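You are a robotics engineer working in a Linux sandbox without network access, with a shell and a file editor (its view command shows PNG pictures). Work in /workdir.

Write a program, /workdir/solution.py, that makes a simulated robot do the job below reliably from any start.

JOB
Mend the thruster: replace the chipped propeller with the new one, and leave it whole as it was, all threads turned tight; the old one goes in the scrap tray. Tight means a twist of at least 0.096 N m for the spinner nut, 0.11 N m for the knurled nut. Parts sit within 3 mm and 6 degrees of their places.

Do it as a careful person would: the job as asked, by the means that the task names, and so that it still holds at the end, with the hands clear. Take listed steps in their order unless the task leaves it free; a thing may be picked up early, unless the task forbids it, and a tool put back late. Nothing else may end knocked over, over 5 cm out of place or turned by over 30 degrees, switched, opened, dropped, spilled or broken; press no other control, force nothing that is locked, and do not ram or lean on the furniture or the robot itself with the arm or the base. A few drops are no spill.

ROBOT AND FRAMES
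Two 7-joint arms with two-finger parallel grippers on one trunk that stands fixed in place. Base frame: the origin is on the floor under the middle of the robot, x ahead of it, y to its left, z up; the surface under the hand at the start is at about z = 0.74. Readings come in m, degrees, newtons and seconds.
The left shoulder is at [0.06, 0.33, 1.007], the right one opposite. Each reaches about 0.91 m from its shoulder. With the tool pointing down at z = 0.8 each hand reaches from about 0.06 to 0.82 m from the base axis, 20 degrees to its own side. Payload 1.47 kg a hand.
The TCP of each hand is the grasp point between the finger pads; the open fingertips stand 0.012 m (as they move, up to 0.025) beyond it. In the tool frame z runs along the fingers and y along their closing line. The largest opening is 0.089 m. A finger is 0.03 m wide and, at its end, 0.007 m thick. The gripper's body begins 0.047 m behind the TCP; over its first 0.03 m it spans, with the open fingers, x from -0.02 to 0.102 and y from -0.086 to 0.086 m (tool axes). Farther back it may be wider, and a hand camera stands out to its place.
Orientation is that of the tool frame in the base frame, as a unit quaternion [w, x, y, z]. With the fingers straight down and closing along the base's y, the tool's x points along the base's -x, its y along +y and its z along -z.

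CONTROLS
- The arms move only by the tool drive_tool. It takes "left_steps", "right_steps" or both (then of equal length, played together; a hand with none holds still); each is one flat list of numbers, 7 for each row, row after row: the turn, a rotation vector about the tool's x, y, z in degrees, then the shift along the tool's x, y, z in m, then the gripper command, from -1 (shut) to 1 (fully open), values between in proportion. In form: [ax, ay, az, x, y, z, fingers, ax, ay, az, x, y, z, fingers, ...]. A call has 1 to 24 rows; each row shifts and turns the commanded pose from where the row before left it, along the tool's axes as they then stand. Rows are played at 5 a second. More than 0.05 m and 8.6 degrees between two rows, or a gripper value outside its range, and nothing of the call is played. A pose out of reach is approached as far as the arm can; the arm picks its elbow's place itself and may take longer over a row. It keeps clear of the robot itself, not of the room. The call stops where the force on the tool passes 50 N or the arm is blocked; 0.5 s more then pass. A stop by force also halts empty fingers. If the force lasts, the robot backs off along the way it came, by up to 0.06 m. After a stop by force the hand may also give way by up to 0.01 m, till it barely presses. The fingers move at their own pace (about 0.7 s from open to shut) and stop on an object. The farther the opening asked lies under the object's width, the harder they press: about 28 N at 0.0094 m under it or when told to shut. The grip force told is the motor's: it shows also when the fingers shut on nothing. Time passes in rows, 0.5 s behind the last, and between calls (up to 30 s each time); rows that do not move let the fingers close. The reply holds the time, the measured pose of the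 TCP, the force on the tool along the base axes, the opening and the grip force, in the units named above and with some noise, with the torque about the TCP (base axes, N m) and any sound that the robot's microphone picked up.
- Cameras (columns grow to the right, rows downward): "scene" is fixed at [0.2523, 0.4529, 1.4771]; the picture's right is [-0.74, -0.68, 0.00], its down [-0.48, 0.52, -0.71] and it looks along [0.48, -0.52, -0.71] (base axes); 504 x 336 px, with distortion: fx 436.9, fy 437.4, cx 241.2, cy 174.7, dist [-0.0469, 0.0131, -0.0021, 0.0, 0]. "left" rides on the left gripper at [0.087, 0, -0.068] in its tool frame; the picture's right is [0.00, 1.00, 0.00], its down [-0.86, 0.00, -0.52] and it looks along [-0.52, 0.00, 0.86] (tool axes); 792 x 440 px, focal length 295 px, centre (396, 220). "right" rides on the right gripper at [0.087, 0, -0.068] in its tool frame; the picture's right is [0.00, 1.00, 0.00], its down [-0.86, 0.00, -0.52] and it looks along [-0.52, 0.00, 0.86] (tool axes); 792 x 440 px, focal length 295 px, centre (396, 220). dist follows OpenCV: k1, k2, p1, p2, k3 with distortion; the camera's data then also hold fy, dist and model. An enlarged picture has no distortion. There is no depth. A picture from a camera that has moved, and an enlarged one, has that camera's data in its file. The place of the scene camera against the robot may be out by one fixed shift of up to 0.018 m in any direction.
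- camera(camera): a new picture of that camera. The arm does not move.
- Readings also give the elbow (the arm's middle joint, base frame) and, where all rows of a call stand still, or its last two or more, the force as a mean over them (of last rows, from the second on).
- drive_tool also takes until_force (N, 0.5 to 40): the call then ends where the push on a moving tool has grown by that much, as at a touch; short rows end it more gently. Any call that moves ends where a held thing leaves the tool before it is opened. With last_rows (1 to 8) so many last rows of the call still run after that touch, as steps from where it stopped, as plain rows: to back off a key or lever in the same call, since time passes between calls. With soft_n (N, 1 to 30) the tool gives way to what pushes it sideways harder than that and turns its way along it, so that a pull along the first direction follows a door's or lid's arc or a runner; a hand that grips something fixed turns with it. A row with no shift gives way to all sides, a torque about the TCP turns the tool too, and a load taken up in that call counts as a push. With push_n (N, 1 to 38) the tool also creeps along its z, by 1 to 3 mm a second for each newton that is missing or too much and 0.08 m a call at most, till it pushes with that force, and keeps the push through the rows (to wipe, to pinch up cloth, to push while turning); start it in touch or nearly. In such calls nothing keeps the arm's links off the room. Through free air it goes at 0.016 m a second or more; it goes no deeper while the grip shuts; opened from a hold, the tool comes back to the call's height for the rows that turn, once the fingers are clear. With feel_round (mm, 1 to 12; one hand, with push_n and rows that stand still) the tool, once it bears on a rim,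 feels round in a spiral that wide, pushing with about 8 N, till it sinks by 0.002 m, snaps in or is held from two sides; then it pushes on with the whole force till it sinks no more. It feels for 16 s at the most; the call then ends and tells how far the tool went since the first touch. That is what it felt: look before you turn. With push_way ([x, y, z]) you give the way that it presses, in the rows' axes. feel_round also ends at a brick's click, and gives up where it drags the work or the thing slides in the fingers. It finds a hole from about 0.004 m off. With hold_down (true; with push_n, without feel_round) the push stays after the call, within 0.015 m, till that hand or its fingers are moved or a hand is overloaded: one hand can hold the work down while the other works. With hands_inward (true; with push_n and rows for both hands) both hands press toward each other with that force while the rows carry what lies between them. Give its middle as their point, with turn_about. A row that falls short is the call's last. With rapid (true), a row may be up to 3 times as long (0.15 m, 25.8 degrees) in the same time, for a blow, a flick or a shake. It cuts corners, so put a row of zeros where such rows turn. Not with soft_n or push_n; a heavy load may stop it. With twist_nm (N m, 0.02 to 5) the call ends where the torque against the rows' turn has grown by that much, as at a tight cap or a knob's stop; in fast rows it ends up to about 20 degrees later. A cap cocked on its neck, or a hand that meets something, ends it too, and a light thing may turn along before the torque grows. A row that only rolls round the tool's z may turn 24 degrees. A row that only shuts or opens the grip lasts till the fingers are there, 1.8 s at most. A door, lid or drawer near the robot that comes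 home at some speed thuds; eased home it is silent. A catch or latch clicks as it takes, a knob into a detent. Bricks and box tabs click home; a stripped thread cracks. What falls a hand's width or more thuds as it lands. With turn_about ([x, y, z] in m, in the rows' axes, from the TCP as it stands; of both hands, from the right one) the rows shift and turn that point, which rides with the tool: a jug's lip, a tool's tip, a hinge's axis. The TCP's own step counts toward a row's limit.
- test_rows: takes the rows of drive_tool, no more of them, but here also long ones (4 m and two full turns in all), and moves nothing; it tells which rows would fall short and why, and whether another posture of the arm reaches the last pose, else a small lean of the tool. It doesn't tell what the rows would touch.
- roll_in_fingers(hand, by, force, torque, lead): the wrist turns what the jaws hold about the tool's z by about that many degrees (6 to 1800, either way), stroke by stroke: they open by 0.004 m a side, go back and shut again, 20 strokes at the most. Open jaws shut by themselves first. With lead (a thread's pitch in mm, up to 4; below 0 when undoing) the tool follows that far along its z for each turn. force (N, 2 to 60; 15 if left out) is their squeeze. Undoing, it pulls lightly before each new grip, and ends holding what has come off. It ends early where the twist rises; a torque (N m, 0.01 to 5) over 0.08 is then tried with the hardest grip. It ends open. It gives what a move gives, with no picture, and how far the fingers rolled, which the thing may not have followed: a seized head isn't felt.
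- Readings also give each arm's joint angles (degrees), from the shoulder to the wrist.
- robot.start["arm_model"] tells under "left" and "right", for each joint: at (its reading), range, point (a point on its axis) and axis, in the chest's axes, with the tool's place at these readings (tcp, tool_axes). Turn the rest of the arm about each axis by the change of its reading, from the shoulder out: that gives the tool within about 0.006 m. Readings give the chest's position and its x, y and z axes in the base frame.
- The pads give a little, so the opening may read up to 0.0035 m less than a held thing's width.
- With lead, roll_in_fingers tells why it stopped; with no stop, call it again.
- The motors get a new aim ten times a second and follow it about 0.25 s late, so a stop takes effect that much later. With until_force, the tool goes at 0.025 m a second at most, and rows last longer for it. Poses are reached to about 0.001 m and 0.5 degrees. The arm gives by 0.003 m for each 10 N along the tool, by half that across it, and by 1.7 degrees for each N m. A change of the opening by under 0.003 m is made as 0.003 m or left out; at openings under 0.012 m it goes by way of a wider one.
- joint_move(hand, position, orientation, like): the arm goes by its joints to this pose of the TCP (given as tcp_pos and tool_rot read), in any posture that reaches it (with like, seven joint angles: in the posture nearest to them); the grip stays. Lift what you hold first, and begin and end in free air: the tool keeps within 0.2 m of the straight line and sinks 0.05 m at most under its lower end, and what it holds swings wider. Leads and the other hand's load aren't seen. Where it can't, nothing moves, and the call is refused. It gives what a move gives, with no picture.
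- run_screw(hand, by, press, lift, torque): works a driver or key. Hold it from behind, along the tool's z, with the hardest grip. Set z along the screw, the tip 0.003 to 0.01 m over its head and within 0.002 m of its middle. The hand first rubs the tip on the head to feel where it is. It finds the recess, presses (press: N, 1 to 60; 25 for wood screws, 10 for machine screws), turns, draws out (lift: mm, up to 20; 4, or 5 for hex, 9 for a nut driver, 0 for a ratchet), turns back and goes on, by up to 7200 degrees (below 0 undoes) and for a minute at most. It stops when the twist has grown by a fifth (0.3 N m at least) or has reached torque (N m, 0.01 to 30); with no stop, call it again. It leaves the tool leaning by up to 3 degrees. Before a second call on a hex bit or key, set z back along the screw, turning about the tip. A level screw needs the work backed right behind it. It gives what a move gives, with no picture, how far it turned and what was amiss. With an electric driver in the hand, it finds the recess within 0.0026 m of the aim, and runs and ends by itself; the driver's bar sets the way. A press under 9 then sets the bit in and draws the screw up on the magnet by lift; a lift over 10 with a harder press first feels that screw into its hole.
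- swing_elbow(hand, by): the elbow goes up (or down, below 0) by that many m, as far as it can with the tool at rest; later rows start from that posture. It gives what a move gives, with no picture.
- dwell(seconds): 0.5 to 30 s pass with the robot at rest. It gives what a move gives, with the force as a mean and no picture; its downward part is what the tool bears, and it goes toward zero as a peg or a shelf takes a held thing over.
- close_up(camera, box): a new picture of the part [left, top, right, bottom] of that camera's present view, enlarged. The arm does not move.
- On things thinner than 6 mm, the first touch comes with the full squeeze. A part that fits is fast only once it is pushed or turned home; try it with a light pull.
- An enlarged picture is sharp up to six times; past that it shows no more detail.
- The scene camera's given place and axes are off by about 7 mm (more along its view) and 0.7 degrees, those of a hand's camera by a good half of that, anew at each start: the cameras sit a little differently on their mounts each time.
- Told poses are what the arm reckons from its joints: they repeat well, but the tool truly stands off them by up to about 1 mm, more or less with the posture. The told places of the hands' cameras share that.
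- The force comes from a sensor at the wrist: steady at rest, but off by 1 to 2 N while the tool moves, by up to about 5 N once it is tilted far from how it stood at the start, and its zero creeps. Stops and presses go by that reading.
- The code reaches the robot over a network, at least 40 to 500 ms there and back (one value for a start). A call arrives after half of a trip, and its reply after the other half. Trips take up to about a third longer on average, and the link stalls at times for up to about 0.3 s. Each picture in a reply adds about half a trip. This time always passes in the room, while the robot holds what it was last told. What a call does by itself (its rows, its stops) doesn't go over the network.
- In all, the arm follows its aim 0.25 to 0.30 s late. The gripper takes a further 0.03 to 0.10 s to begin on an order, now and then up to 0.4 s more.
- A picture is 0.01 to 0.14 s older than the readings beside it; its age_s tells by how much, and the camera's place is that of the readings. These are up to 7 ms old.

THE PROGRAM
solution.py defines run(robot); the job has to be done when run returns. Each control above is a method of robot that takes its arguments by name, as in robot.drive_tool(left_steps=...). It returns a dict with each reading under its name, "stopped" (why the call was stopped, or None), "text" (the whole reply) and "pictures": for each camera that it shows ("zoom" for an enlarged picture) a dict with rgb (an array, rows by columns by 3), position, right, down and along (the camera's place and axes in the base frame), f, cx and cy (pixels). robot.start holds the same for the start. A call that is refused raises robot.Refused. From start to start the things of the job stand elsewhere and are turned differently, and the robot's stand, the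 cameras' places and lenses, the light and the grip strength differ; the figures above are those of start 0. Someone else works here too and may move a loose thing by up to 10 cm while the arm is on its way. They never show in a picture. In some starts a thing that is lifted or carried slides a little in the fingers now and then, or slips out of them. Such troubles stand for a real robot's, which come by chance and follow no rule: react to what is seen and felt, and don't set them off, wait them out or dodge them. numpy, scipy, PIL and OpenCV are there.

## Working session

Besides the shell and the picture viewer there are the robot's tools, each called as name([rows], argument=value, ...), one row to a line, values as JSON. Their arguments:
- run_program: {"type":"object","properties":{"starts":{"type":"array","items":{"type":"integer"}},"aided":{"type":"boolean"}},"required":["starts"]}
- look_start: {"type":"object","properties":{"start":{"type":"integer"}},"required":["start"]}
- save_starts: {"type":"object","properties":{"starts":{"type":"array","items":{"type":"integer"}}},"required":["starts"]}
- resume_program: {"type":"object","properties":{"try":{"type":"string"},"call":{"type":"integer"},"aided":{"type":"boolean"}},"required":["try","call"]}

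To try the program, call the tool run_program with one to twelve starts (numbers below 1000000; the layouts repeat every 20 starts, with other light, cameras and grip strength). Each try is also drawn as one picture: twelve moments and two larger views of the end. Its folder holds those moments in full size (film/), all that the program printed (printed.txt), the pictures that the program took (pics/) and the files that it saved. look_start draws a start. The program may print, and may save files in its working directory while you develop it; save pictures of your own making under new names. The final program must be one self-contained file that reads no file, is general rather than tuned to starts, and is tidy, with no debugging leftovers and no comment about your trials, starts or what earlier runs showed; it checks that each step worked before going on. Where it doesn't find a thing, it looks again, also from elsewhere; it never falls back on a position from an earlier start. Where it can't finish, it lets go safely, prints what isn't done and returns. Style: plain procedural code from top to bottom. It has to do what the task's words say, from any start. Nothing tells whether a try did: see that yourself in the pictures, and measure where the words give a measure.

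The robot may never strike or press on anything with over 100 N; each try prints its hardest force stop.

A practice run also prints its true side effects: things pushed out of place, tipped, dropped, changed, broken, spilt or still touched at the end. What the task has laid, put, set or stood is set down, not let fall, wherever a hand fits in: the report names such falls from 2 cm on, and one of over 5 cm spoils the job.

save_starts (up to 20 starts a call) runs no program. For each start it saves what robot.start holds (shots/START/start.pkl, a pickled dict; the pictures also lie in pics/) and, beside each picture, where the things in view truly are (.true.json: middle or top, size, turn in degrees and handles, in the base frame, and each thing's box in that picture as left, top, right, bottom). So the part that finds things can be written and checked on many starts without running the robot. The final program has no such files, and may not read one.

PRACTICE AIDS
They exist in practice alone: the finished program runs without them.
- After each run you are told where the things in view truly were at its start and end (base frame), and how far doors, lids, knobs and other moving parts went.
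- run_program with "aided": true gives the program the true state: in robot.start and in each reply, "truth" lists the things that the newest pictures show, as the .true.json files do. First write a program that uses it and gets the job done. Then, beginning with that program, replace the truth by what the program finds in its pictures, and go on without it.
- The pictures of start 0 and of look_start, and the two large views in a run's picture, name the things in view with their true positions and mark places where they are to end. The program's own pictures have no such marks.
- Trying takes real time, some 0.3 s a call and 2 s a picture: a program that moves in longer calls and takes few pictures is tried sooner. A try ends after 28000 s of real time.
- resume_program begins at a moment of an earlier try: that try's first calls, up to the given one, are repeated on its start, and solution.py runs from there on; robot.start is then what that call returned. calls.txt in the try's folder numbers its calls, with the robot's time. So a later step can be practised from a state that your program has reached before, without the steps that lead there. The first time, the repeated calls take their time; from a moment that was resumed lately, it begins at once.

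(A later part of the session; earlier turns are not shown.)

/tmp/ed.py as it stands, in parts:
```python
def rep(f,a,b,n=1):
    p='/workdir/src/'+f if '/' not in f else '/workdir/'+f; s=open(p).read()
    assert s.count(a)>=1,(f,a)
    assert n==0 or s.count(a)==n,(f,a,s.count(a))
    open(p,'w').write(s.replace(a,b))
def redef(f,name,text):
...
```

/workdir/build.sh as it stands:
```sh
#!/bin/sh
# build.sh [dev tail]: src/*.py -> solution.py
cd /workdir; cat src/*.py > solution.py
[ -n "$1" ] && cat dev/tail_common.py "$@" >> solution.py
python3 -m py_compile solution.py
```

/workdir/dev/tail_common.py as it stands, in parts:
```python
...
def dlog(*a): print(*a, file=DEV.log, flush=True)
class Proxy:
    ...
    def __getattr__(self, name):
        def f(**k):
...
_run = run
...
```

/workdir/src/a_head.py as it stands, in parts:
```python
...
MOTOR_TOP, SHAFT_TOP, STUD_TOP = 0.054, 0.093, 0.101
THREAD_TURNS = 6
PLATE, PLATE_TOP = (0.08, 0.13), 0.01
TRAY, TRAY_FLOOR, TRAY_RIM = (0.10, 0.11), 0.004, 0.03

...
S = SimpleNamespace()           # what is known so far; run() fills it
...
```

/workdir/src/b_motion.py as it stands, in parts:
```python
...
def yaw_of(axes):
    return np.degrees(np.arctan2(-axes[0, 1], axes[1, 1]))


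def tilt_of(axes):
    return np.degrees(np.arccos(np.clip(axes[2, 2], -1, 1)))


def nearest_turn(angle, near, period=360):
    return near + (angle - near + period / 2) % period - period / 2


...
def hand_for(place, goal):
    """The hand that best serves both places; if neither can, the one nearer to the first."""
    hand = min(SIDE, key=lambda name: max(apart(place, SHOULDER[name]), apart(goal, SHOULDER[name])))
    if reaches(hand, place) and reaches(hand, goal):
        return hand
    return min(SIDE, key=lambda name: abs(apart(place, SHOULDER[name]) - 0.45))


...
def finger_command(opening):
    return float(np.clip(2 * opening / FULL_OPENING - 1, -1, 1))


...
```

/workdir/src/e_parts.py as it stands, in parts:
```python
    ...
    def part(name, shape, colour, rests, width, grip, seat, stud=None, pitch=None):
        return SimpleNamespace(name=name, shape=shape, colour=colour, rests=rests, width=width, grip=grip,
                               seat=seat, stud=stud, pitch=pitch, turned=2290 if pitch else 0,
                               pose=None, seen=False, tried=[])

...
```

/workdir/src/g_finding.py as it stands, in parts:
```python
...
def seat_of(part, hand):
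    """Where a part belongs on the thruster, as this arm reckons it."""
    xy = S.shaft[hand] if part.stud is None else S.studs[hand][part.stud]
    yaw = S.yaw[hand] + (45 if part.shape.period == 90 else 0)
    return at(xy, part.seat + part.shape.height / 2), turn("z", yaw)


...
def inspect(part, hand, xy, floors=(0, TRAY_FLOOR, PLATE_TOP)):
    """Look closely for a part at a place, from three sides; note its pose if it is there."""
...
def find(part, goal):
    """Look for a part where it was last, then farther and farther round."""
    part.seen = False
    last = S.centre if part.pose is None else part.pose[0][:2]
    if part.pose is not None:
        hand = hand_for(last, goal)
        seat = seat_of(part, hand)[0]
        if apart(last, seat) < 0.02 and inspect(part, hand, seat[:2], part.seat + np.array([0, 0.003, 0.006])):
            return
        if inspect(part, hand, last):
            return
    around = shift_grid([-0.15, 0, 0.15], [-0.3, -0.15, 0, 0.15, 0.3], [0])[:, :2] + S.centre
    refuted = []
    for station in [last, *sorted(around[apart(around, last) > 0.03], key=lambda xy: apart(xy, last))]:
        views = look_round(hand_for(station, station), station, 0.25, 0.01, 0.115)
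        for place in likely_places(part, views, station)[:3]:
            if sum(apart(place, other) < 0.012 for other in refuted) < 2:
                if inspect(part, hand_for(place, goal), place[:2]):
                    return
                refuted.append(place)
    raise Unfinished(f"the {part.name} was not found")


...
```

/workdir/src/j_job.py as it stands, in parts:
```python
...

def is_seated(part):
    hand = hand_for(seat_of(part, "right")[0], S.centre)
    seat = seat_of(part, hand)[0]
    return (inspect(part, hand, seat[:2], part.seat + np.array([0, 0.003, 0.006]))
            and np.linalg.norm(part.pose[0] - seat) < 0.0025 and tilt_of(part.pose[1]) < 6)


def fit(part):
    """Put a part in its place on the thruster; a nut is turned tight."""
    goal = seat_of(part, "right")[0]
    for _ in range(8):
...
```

```bash
cd /workdir && for s in 52 56 53; do echo "== $s"; awk '/>fit\(new prop/{f=1} f&&/is_seated\(new/{exit} f' runs/016_start$s/log.txt | grep -vE 'pic |dwell' | sed 's/  */ /g' | cut -c1-150 | tail -32; done
```

```text
== 52
 #366 614.7 drive l n6 [464.8 42.1 891.3] y144.4 l0.0 r-0.3 F [-0.1, 0.2, -0.6] Mz 0.0 w 0.0888 0.1 q [ 22 10 15 118 -4 52 2] 
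 #369 617.8 drive l n6 [465.2 41.3 890.7] y29.5 l0.0 r0.4 F [0.2, -0.1, -0.3] Mz -0.01 w 0.0888 0.1 q [ 12 11 25 117 -6 53 -110] 
> examine(new propeller, [ns,ns,ns], [465.2 41.8], [0,0.004,0.01]) t=619
< examine -> share 0.71 at [465.2 41.8 754.8] tilt 0.3 yaw 59.3 | no truth col 0.74 cpu 2.9
> examine(chipped propeller, [ns,ns,ns], [465.2 41.8 754.8], [0,0.004,0.01]) t=619
< examine -> share 0.00 cpu 2.3
< inspect -> True cpu 5.4
< find -> None cpu 5.4
> grasp(new propeller, left, [ns,ns,ns,ns]) t=619
> roomiest(left, new propeller, [ns,ns,ns,ns]) t=619
< roomiest -> ns [465.2 41.8 781.8] wrist -135 lean 0 w 14.8 cost 0.00 crowd 0.00 rough False cpu 1.4
 #372 626.9 drive l n2 [465.9 42.3 890.9] y9.3 l0.0 r-0.2 F [0.0, -0.2, -0.5] Mz -0.01 w 0.0264 0.0 q [ 9 11 27 118 -6 52 -131] 
 #373 630.3 drive l n14 [464.8 41.8 821.2] y9.5 l0.1 r-0.2 F [0.0, -0.2, -0.4] Mz -0.01 w 0.0264 0.0 q [ 11 19 25 121 -11 42 -127] 
 #375 634.1 drive l n10 [465.4 41.8 781. ] y9.5 l0.1 r-0.2 F [-0.1, -0.5, -0.2] Mz -0.01 w 0.0264 0.0 q [ 12 24 23 122 -15 37 -124] 
 #376 635.1 drive l n1 [465.5 41.8 781.3] y9.5 l0.0 r-0.2 F [0.0, -0.4, 0.1] Mz -0.01 w 0.0148 28.2 q [ 12 24 23 122 -15 37 -124] 
< grasp -> True cpu 1.4
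> lift() t=635
 #377 637.6 drive l n9 [465.6 42.3 821.1] y9.5 l0.1 r-0.2 F [0.1, -0.4, -0.8] Mz -0.01 w 0.0148 27.7 q [ 10 19 26 121 -12 42 -127] 
 #378 638.6 drive l n2 [465. 42.3 847.8] y9.5 l0.1 r-0.2 F [0.0, -0.3, -0.9] Mz -0.02 w 0.0148 27.8 q [ 10 16 27 120 -9 46 -128] 
< lift -> True cpu 0.0
< fetch -> None cpu 6.8
> put_on() t=639
 #379 640.9 drive l n8 [465.2 42.2 847.6] y171.7 l0.1 r0.1 F [0.1, -0.2, -0.7] Mz -0.01 w 0.0148 28.1 q [ 28 14 7 120 -2 45 29] 
 #380 642.4 drive l n4 [534.7 31.1 896. ] y175.1 l0.0 r0.2 F [0.0, -0.6, -0.9] Mz -0.01 w 0.0148 28.0 q [ 27 21 6 102 -2 57 29] 
> look_in_hand() t=642
< look_in_hand -> True share 0.70 mid [ 0.1 0.1 27.1] lean -0.4 at [534.4 31.1 868.7] tilt 0.6 yaw -135.4 | no truth cpu 0.2
 #383 645.0 drive l n2 [535.5 30.6 879.1] y175.0 l-0.2 r0.1 F [-0.1, -0.7, -0.5] Mz -0.01 w 0.0148 28.2 q [ 29 22 3 102 -1 55 28] 
 #385 647.1 drive l n2 [534.9 30.5 876.8] y175.8 l-0.4 r-0.3 F [-0.2, -0.5, -0.4] Mz -0.01 w 0.0148 28.1 q [ 30 23 3 102 -2 56 29] 
 #386 651.7 drive l n18 [535.4 30.7 837.4] y175.8 l-0.4 r-0.3 F [-0.1, -0.2, 0.3] Mz -0.02 w 0.0148 27.7 q [ 30 26 3 104 -2 50 29] STOP 18 (left hand)
< put_on -> True height 56.2 cpu 0.2
 #387 652.8 drive l n1 [535.5 30.7 837.3] y175.8 l-0.4 r-0.3 F [0.0, -0.3, 0.0] Mz -0.01 w 0.0268 0.0 q [ 30 26 3 104 -2 50 29] 
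 #388 654.6 drive l n6 [534.8 31.1 891.3] y175.8 l-0.6 r0.4 F [-0.1, -0.5, -0.6] Mz -0.01 w 0.0268 0.0 q [ 29 22 3 101 -1 57 28] 
== 56
 #406 654.2 drive l n7 [636.1 9.5 890.1] y150.7 l0.2 r-0.2 F [0.3, 0.2, -0.4] Mz 0.01 w 0.0888 0.1 q [28 42 2 69 -2 68 1] 
 #409 657.2 drive l n6 [637.4 8.5 889.8] y35.6 l-0.2 r-0.1 F [0.0, 0.5, -0.3] Mz 0.0 w 0.0888 0.0 q [ 15 44 23 68 -17 70 -107] 
> examine(new propeller, [ns,ns,ns], [641.8 6. ], [0,0.004,0.01]) t=658
< examine -> share 0.68 at [641.8 5.9 753.4] tilt 0.5 yaw 43.0 | no truth col 0.73 cpu 3.0
> examine(chipped propeller, [ns,ns,ns], [641.8 5.9 753.4], [0,0.004,0.01]) t=658
< examine -> share 0.00 cpu 2.9
< inspect -> True cpu 6.0
< find -> None cpu 6.0
> grasp(new propeller, left, [ns,ns,ns,ns]) t=658
> roomiest(left, new propeller, [ns,ns,ns,ns]) t=658
< roomiest -> ns [641.8 5.9 780.4] wrist 15 lean 0 w 14.8 cost 0.00 crowd 0.00 rough False cpu 1.7
 #412 667.3 drive l n1 [641.9 6.8 890.6] y35.6 l-0.1 r-0.0 F [0.2, 0.2, -0.2] Mz 0.0 w 0.0264 0.1 q [ 16 46 23 66 -17 71 -107] 
 #413 669.1 drive l n6 [642.4 6.2 890.6] y166.1 l-0.0 r-0.1 F [0.8, 0.2, -0.6] Mz -0.01 w 0.0264 0.1 q [29 44 0 66 0 70 15] 
 #414 672.5 drive l n14 [641.8 6.4 820.8] y165.7 l-0.1 r-0.2 F [0.3, 0.4, -0.3] Mz 0.0 w 0.0264 0.1 q [29 48 0 71 -1 61 15] 
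 #416 676.3 drive l n11 [641.9 6.3 780.2] y165.7 l-0.1 r-0.2 F [0.3, 0.2, -0.5] Mz 0.01 w 0.0264 0.1 q [29 51 0 72 -1 57 15] 
 #417 677.3 drive l n1 [641.9 6.4 780.1] y165.7 l-0.1 r-0.2 F [0.2, 0.3, -0.2] Mz 0.01 w 0.0144 27.5 q [29 51 0 72 -1 57 15] 
< grasp -> True cpu 1.7
> lift() t=677
 #418 679.7 drive l n9 [642. 6.5 820.1] y165.7 l-0.0 r-0.2 F [0.1, 0.0, -0.8] Mz 0.01 w 0.0144 27.6 q [29 48 1 71 -1 61 15] 
 #419 680.5 drive l n1 [641.9 6.6 823.1] y165.7 l-0.1 r-0.2 F [0.4, 0.4, -0.8] Mz 0.0 w 0.0144 27.7 q [29 48 1 71 -1 62 15] 
< lift -> True cpu 0.0
< fetch -> None cpu 7.8
> put_on() t=680
 #420 682.4 drive l n6 [535.1 -68.9 894.4] y168.1 l0.1 r-0.2 F [0.3, 0.6, -0.7] Mz 0.02 w 0.0144 27.8 q [38 33 2 84 -2 64 29] 
> look_in_hand() t=682
< look_in_hand -> True share 0.62 mid [-0.1 -0. 27.2] lean -3.1 at [535. -69.2 867.4] tilt 3.2 yaw 46.5 | no truth cpu 0.2
 #423 684.7 drive l n2 [536.9 -69.9 877.2] y166.7 l-2.8 r-0.1 F [0.2, 0.0, -1.0] Mz 0.01 w 0.0144 27.9 q [38 37 3 80 -1 66 27] 
 #425 686.5 drive l n1 [535.5 -70.1 876.3] y166.7 l-2.8 r-0.1 F [0.3, 0.3, -0.7] Mz 0.0 w 0.0144 28.1 q [38 36 3 80 -1 66 27] 
 #426 691.0 drive l n18 [535.7 -70.1 836.4] y166.7 l-2.8 r-0.1 F [0.1, 0.2, 0.0] Mz 0.01 w 0.014 28.1 q [38 39 3 83 -1 61 27] STOP 18 (left hand): the
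< put_on -> True height 56.1 cpu 0.2
 #427 692.0 drive l n1 [535.7 -70.1 836.4] y166.7 l-2.8 r-0.1 F [0.6, 0.0, -0.4] Mz 0.01 w 0.026 0.0 q [38 39 3 83 -1 61 27] 
 #428 693.8 drive l n6 [535.4 -69.7 889.5] y166.7 l-2.8 r-0.1 F [0.0, 0.2, -0.5] Mz 0.0 w 0.026 0.1 q [37 36 3 80 -1 67 27] 
== 53
 #416 762.3 drive l n5 [573.1 225.6 890.6] y-76.5 l-0.1 r-0.2 F [0.2, -0.4, 0.3] Mz -0.03 w 0.0889 0.0 q [ 36 16 -27 111 9 54 108] 
 #419 766.0 drive l n6 [574. 225.5 890.8] y168.3 l0.1 r0.3 F [-0.2, -0.3, 0.1] Mz -0.02 w 0.0889 0.1 q [ 22 15 -11 111 4 54 -3] 
 #422 770.7 drive l n6 [573.5 225.3 889.7] y53.5 l-0.1 r0.2 F [-0.2, -0.3, 0.3] Mz -0.03 w 0.0889 0.1 q [ 9 15 3 111 -1 54 -114] 
> examine(new propeller, [ns,ns,ns], [573.5 226.1], [0,0.004,0.01]) t=772
< examine -> share 0.73 at [573.6 226.1 754.6] tilt 0.4 yaw 60.4 | no truth col 0.73 cpu 3.0
> examine(chipped propeller, [ns,ns,ns], [573.6 226.1 754.6], [0,0.004,0.01]) t=772
< examine -> share 0.00 cpu 2.5
< inspect -> True cpu 5.6
< find -> None cpu 5.6
> grasp(new propeller, left, [ns,ns,ns,ns]) t=772
> roomiest(left, new propeller, [ns,ns,ns,ns]) t=772
< roomiest -> ns [573.6 226.1 781.6] wrist 0 lean 0 w 14.8 cost 0.00 crowd 0.00 rough False cpu 2.0
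 #425 782.2 drive l n7 [574. 226.5 890.4] y168.7 l-0.1 r0.0 F [0.0, -0.3, 0.4] Mz -0.03 w 0.0266 0.1 q [ 23 15 -12 111 4 54 -3] 
 #426 785.9 drive l n14 [573.8 225.8 820.4] y168.5 l-0.2 r0.0 F [-0.2, -0.4, 0.5] Mz -0.02 w 0.0266 0.2 q [ 22 22 -11 115 6 44 -4] 
 #428 789.9 drive l n10 [574.2 226.3 781.7] y168.6 l-0.1 r0.0 F [-0.1, -0.2, 0.8] Mz -0.02 w 0.0266 0.2 q [ 21 26 -10 116 7 39 -5] 
 #429 791.1 drive l n1 [574.1 226.3 781.8] y168.6 l-0.1 r0.0 F [0.0, -0.5, 0.8] Mz -0.03 w 0.014 27.7 q [ 21 26 -10 116 7 39 -5] 
< grasp -> True cpu 2.0
> lift() t=791
 #430 793.7 drive l n9 [573.6 225.9 820.8] y168.5 l-0.2 r0.0 F [-0.2, -0.3, 0.0] Mz -0.04 w 0.014 28.2 q [ 22 22 -11 115 6 44 -4] 
 #431 794.9 drive l n1 [573.9 225.7 839.4] y168.6 l-0.1 r0.0 F [0.0, -0.4, 0.2] Mz -0.04 w 0.014 28.1 q [ 22 20 -11 114 5 47 -4] 
< lift -> True cpu 0.0
< fetch -> None cpu 7.6
> put_on() t=795
 #432 797.5 drive l n9 [485.3 29.9 896.4] y153.5 l-0.3 r0.1 F [0.1, -0.6, 0.3] Mz -0.03 w 0.014 27.2 q [ 36 14 0 112 0 55 8] 
> look_in_hand() t=798
< look_in_hand -> True share 0.67 mid [-0.6 0.5 27.6] lean -3.5 at [484.5 29.7 868.9] tilt 3.3 yaw 40.5 | no truth cpu 0.2
 #435 800.6 drive l n2 [487.4 29.6 878.7] y158.1 l-3.7 r-0.2 F [-0.1, -0.6, 0.3] Mz -0.03 w 0.014 27.3 q [ 36 18 -1 108 1 58 12] 
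 #437 803.0 drive l n1 [487.2 29.5 877.3] y158.0 l-3.7 r-0.2 F [0.0, -0.3, 0.3] Mz -0.02 w 0.014 27.7 q [ 36 18 -1 108 1 57 12] 
 #438 807.8 drive l n18 [486.8 29.3 837.9] y158.0 l-3.3 r-0.1 F [0.9, -1.4, 1.8] Mz -0.03 w 0.014 27.5 q [ 35 21 -1 111 1 51 12] STOP 18 (left hand): 
< put_on -> True height 56.4 cpu 0.3
 #439 809.0 drive l n1 [486.7 29.3 837.8] y158.0 l-3.3 r-0.1 F [0.1, -0.3, 0.9] Mz -0.03 w 0.0259 0.1 q [ 35 21 -1 111 1 51 12] 
 #440 811.0 drive l n6 [487. 29.5 890.9] y158.0 l-3.3 r-0.1 F [0.1, -0.2, 0.4] Mz -0.03 w 0.0259 0.1 q [ 35 17 0 108 1 59 12] 
```

```bash
cd /workdir && cat dev/ed.py && python3 - <<'E'
exec(open('dev/ed.py').read())
redef('j_job.py','is_seated','''def is_seated(part):
    """Look whether a part sits in its place, level and turned as it belongs."""
    hand = hand_for(seat_of(part, "right")[0], S.centre)
    seat, seat_axes = seat_of(part, hand)
    if not inspect(part, hand, seat[:2], part.seat + SEAT_PLAY):
        return False
    middle, axes = part.pose
    askew = nearest_turn(yaw_of(axes) - yaw_of(seat_axes), 0, part.shape.period or 1)
    return np.linalg.norm(middle - seat) < 0.0025 and tilt_of(axes) < 6 and abs(askew) < 4
''')
rep('g_finding.py','part.seat + np.array([0, 0.003, 0.006])','part.seat + SEAT_PLAY',1)
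rep('a_head.py','THREAD_TURNS = 6\n','THREAD_TURNS = 6\nSEAT_PLAY = np.array([0, 0.003, 0.006])     # how high over its seat a part may stand\n',1)
E
grep -n "SEAT_PLAY" src/*.py; for r in runs/015_* runs/016_* runs/017_*; do echo -n "$(basename $r) "; awk '/is_seated\(nozzle/{f=1} f&&/<.*examine/{print; exit}' $r/log.txt | sed 's/  */ /g' | cut -c22-80; done
```

```text
def rep(f,a,b,n=1):
    p='/workdir/src/'+f if '/' not in f else '/workdir/'+f; s=open(p).read()
    assert s.count(a)>=1,(f,a)
    assert n==0 or s.count(a)==n,(f,a,s.count(a))
    open(p,'w').write(s.replace(a,b))
def redef(f,name,text):
    import re
    p='/workdir/src/'+f; s=open(p).read()
    m=re.search(r'^def '+name+r'\(.*?(?=^def |^# ----|\Z)',s,re.S|re.M); assert m,name
    t=text.strip('\n')
    tail=s[m.end():]
    s=s[:m.start()]+(t+'\n'+('\n\n' if tail else '') if t else '')+tail
    open(p,'w').write(s.rstrip('\n')+'\n')
src/a_head.py:33:SEAT_PLAY = np.array([0, 0.003, 0.006])     # how high over its seat a part may stand
src/g_finding.py:95:        if apart(last, seat) < 0.02 and inspect(part, hand, seat[:2], part.seat + SEAT_PLAY):
src/j_job.py:72:    if not inspect(part, hand, seat[:2], part.seat + SEAT_PLAY):
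015_start41 69 at [ 535.9 -120.3 809.1] tilt 0.3 yaw 0.1 | no truth col
015_start42 62 at [485.1 -69.4 808.1] tilt 0.4 yaw -0.0 | no truth col 
015_start43 68 at [485.7 -20.3 808.5] tilt 0.2 yaw -0.3 | no truth col 
015_start44 69 at [485.7 80.1 806.9] tilt 0.1 yaw 0.1 | no truth col 0.
016_start45 72 at [535.4 30.2 807.9] tilt 0.2 yaw 0.1 | no truth col 0.
016_start46 66 at [485.1 79.4 809.2] tilt 0.1 yaw -0.0 | no truth col 0
016_start47 70 at [536.2 30.9 808.6] tilt 0.2 yaw -0.2 | no truth col 0
016_start48 72 at [536.2 29.9 808.7] tilt 0.5 yaw 0.1 | no truth col 0.
016_start49 67 at [486.7 -21.8 808.9] tilt 0.2 yaw -0.3 | no truth col 
016_start50 63 at [585.2 -19.8 809.2] tilt 0.3 yaw 0.2 | no truth col 0
016_start51 65 at [485. 80.3 808.8] tilt 0.2 yaw 0.7 | no truth col 0.6
016_start52 68 at [535.6 30.3 809.5] tilt 0.2 yaw 0.1 | no truth col 0.
016_start53 72 at [485.9 29.3 809.2] tilt 0.2 yaw 0.3 | no truth col 0.
016_start54 69 at [534.9 -69.5 809.1] tilt 0.1 yaw -0.3 | no truth col 
016_start55 69 at [ 533.6 -119.9 808.4] tilt 0.1 yaw -0.0 | no truth co
016_start56 67 at [536.5 -70. 808.6] tilt 0.3 yaw 0.0 | no truth col 0.
017_start57 72 at [ 485. -120.2 808.9] tilt 0.1 yaw 0.1 | no truth col 
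017_start58 71 at [485.7 -70.2 808.7] tilt 0.0 yaw -0.3 | no truth col 
017_start59 72 at [586.1 -19.4 808.7] tilt 0.2 yaw -0.1 | no truth col 
017_start60 69 at [535.8 28.9 808.5] tilt 0.4 yaw -0.1 | no truth col 0
017_start61 70 at [ 536.4 -120. 809.2] tilt 0.2 yaw 0.1 | no truth col 
017_start62 70 at [485.9 -69.6 809.2] tilt 0.2 yaw -0.1 | no truth col 
017_start63 71 at [485.7 -18.6 808.9] tilt 0.1 yaw 0.1 | no truth col 0
017_start64 71 at [485.7 80. 808.3] tilt 0.1 yaw -0.0 | no truth col 0.
017_start65 74 at [535.7 30.3 808.8] tilt 0.2 yaw 179.9 | no truth col 
017_start66 67 at [484.8 78.9 809. ] tilt 0.3 yaw -0.1 | no truth col 0
017_start67 69 at [536. 30.5 808.2] tilt 0.1 yaw 0.1 | no truth col 0.5
017_start68 70 at [535.5 29.5 808.6] tilt 0.1 yaw 179.9 | no truth col 
```

```bash
cd /workdir && cat dev/slips.py; python3 dev/slips.py 'runs/01[567]*' | cut -c1-200
```

```text
import sys,re,glob
for f in sorted(sum([glob.glob(a+'/log.txt') for a in sys.argv[1:]],[])):
    L=open(f).read().split('\n'); last=-9
    for i,l in enumerate(L):
        if 'RAISED Slipped' in l:
            if i-last>1:
                mv=[x for x in L[max(0,i-60):i] if x.lstrip().startswith('#') or ' drive ' in x][-2:]
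                part=[x for x in L[:i] if re.match(r'>\s*fetch',x)][-1].split('(')[1].split(',')[0]
                print(f.split('/')[1],part,l.split()[0:2],' || '.join(re.sub(r' y-?\d.*','',m.strip()) for m in mv))
            last=i
015_start41 spinner nut ['<', 'lift'] #431  852.3 drive r n1 [ 449.6 -304.4  777.6] || #432  853.8 drive r n9 [ 448.8 -304.8  791.5]
015_start41 spinner nut ['<', 'lift'] #449  889.5 drive r n9 [ 450.3 -304.2  816.8] || #450  890.6 drive r n1 [ 450.2 -304.2  819.6]
015_start44 spinner nut ['<', 'lift'] #408  823.3 drive l n1 [ 399.3 -107.6  780. ] || #409  824.8 drive l n9 [ 398.3 -108.4  787.2]
016_start45 knurled nut ['<', 'put_on'] #565 1110.3 drive l n1 [460.9 170.3 819.8] || #566 1112.1 drive l n9 [482.7 114.5 888.8]
016_start46 spinner nut ['<', 'lift'] #394  671.1 drive l n1 [ 393.5 -105.5  778.3] || #395  672.4 drive l n9 [ 393.8 -106.4  787.7]
016_start46 spinner nut ['<', 'lift'] #413  704.0 drive l n1 [ 397.1 -110.2  780.9] || #414  705.2 drive l n9 [ 397.3 -110.6  787.6]
016_start46 spinner nut ['<', 'lift'] #431  735.0 drive l n1 [ 397.1 -111.9  782.1] || #432  736.1 drive l n9 [ 397.7 -111.8  787.6]
016_start46 spinner nut ['<', 'put_on'] #477  817.3 drive l n2 [479.5  83.1 874.5] || #478  819.0 drive l n8 [480.7  82.3 875.9]
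016_start49 spinner nut ['<', 'lift'] #495  940.7 drive r n1 [ 437.8 -212.3  781.2] || #496  942.1 drive r n9 [ 438.6 -212.   787.8]
016_start49 spinner nut ['<', 'lift'] #513  974.2 drive r n1 [ 438.  -212.5  780.6] || #514  975.6 drive r n9 [ 438.3 -212.1  787.9]
016_start53 spinner nut ['<', 'put_on'] #474  880.8 drive r n1 [485.9  30.6 874. ] || #475  882.3 drive r n8 [487.4  31.3 877.1]
017_start57 spinner nut ['<', 'put_on'] #434  689.7 drive r n2 [385.3  68.5 809.9] || #435  691.5 drive r n9 [448.6 -51.2 883.8]
017_start59 nozzle ['<', 'set_down'] #361  603.7 drive r n7 [433.5 -16.  802.2] || #362  605.1 drive r n3 [431.7 -20.5 821.8]
017_start59 new propeller ['<', 'put_on'] #499  849.8 drive l n1 [707.4 196.2 822.4] || #500  851.8 drive l n10 [640.5  78.4 868.6]
017_start68 knurled nut ['<', 'set_down'] #181  284.9 drive r n6 [535.  -15.2 889.3] || #182  287.8 drive r n6 [436.6 -96.3 814.5]
017_start68 spinner nut ['<', 'put_on'] #438  761.9 drive r n1 [ 444.8 -144.3  810.4] || #439  763.4 drive r n9 [480.2 -75.4 860.7]
```

```bash
cd /workdir && cat > dev/tail_slip.py <<'E'
SL = SimpleNamespace(held=None, left=None, rng=None, count=0)
class SlipProxy(Proxy):
    def drive_tool(self, **k):
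        inner = Proxy.__getattr__(self, 'drive_tool')
        if SL.rng is None:
            SL.rng = np.random.default_rng(int(abs(self.start['right_tcp_pos'][0] * 1e4 + self.start['left_tcp_pos'][1] * 1e5)) + int(self.start['pictures']['scene']['rgb'].sum() % 1000))
        if S.held is not SL.held:
            SL.held = S.held
            SL.left = SL.rng.uniform(0.04, 0.2) if S.held and SL.rng.random() < 0.45 and SL.count < 6 else None
        names = [f.name for f in traceback.extract_stack()]
        if S.held and SL.left is not None and ('carry' in names or 'lift' in names):
            key = S.held.hand + '_steps'
            rows = np.array(k[key]).reshape(-1, 7)
            run = np.cumsum(np.linalg.norm(rows[:, 3:6], axis=1))
            if run[-1] > SL.left and 'until_force' not in k:
                i = int(np.argmax(run > SL.left))
                rows = rows[:i + 2].copy(); rows[i:, 6] = finger_command(S.held.width + 0.012)
                SL.left = None; SL.count += 1
                r = inner(**{key: rows.ravel().tolist()})
                dlog('@@ dropped', S.held.part.name, r[S.held.hand + '_tcp_pos'])
                print('own drop', S.held.part.name, r['time_s'])
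                return inner(**{key: [0, 0, 0, 0, 0, 0, -1]})
            SL.left -= run[-1]
        return inner(**k)
def run(robot):
    sys.settrace(_spy)
    try: _run(SlipProxy(robot))
    except Exception: dlog(traceback.format_exc()); print(traceback.format_exc()[-600:])
    finally: sys.settrace(None)
E
cp -r src /tmp/src_bak4; ./build.sh dev/tail_slip.py
```

```text
(no output)
```

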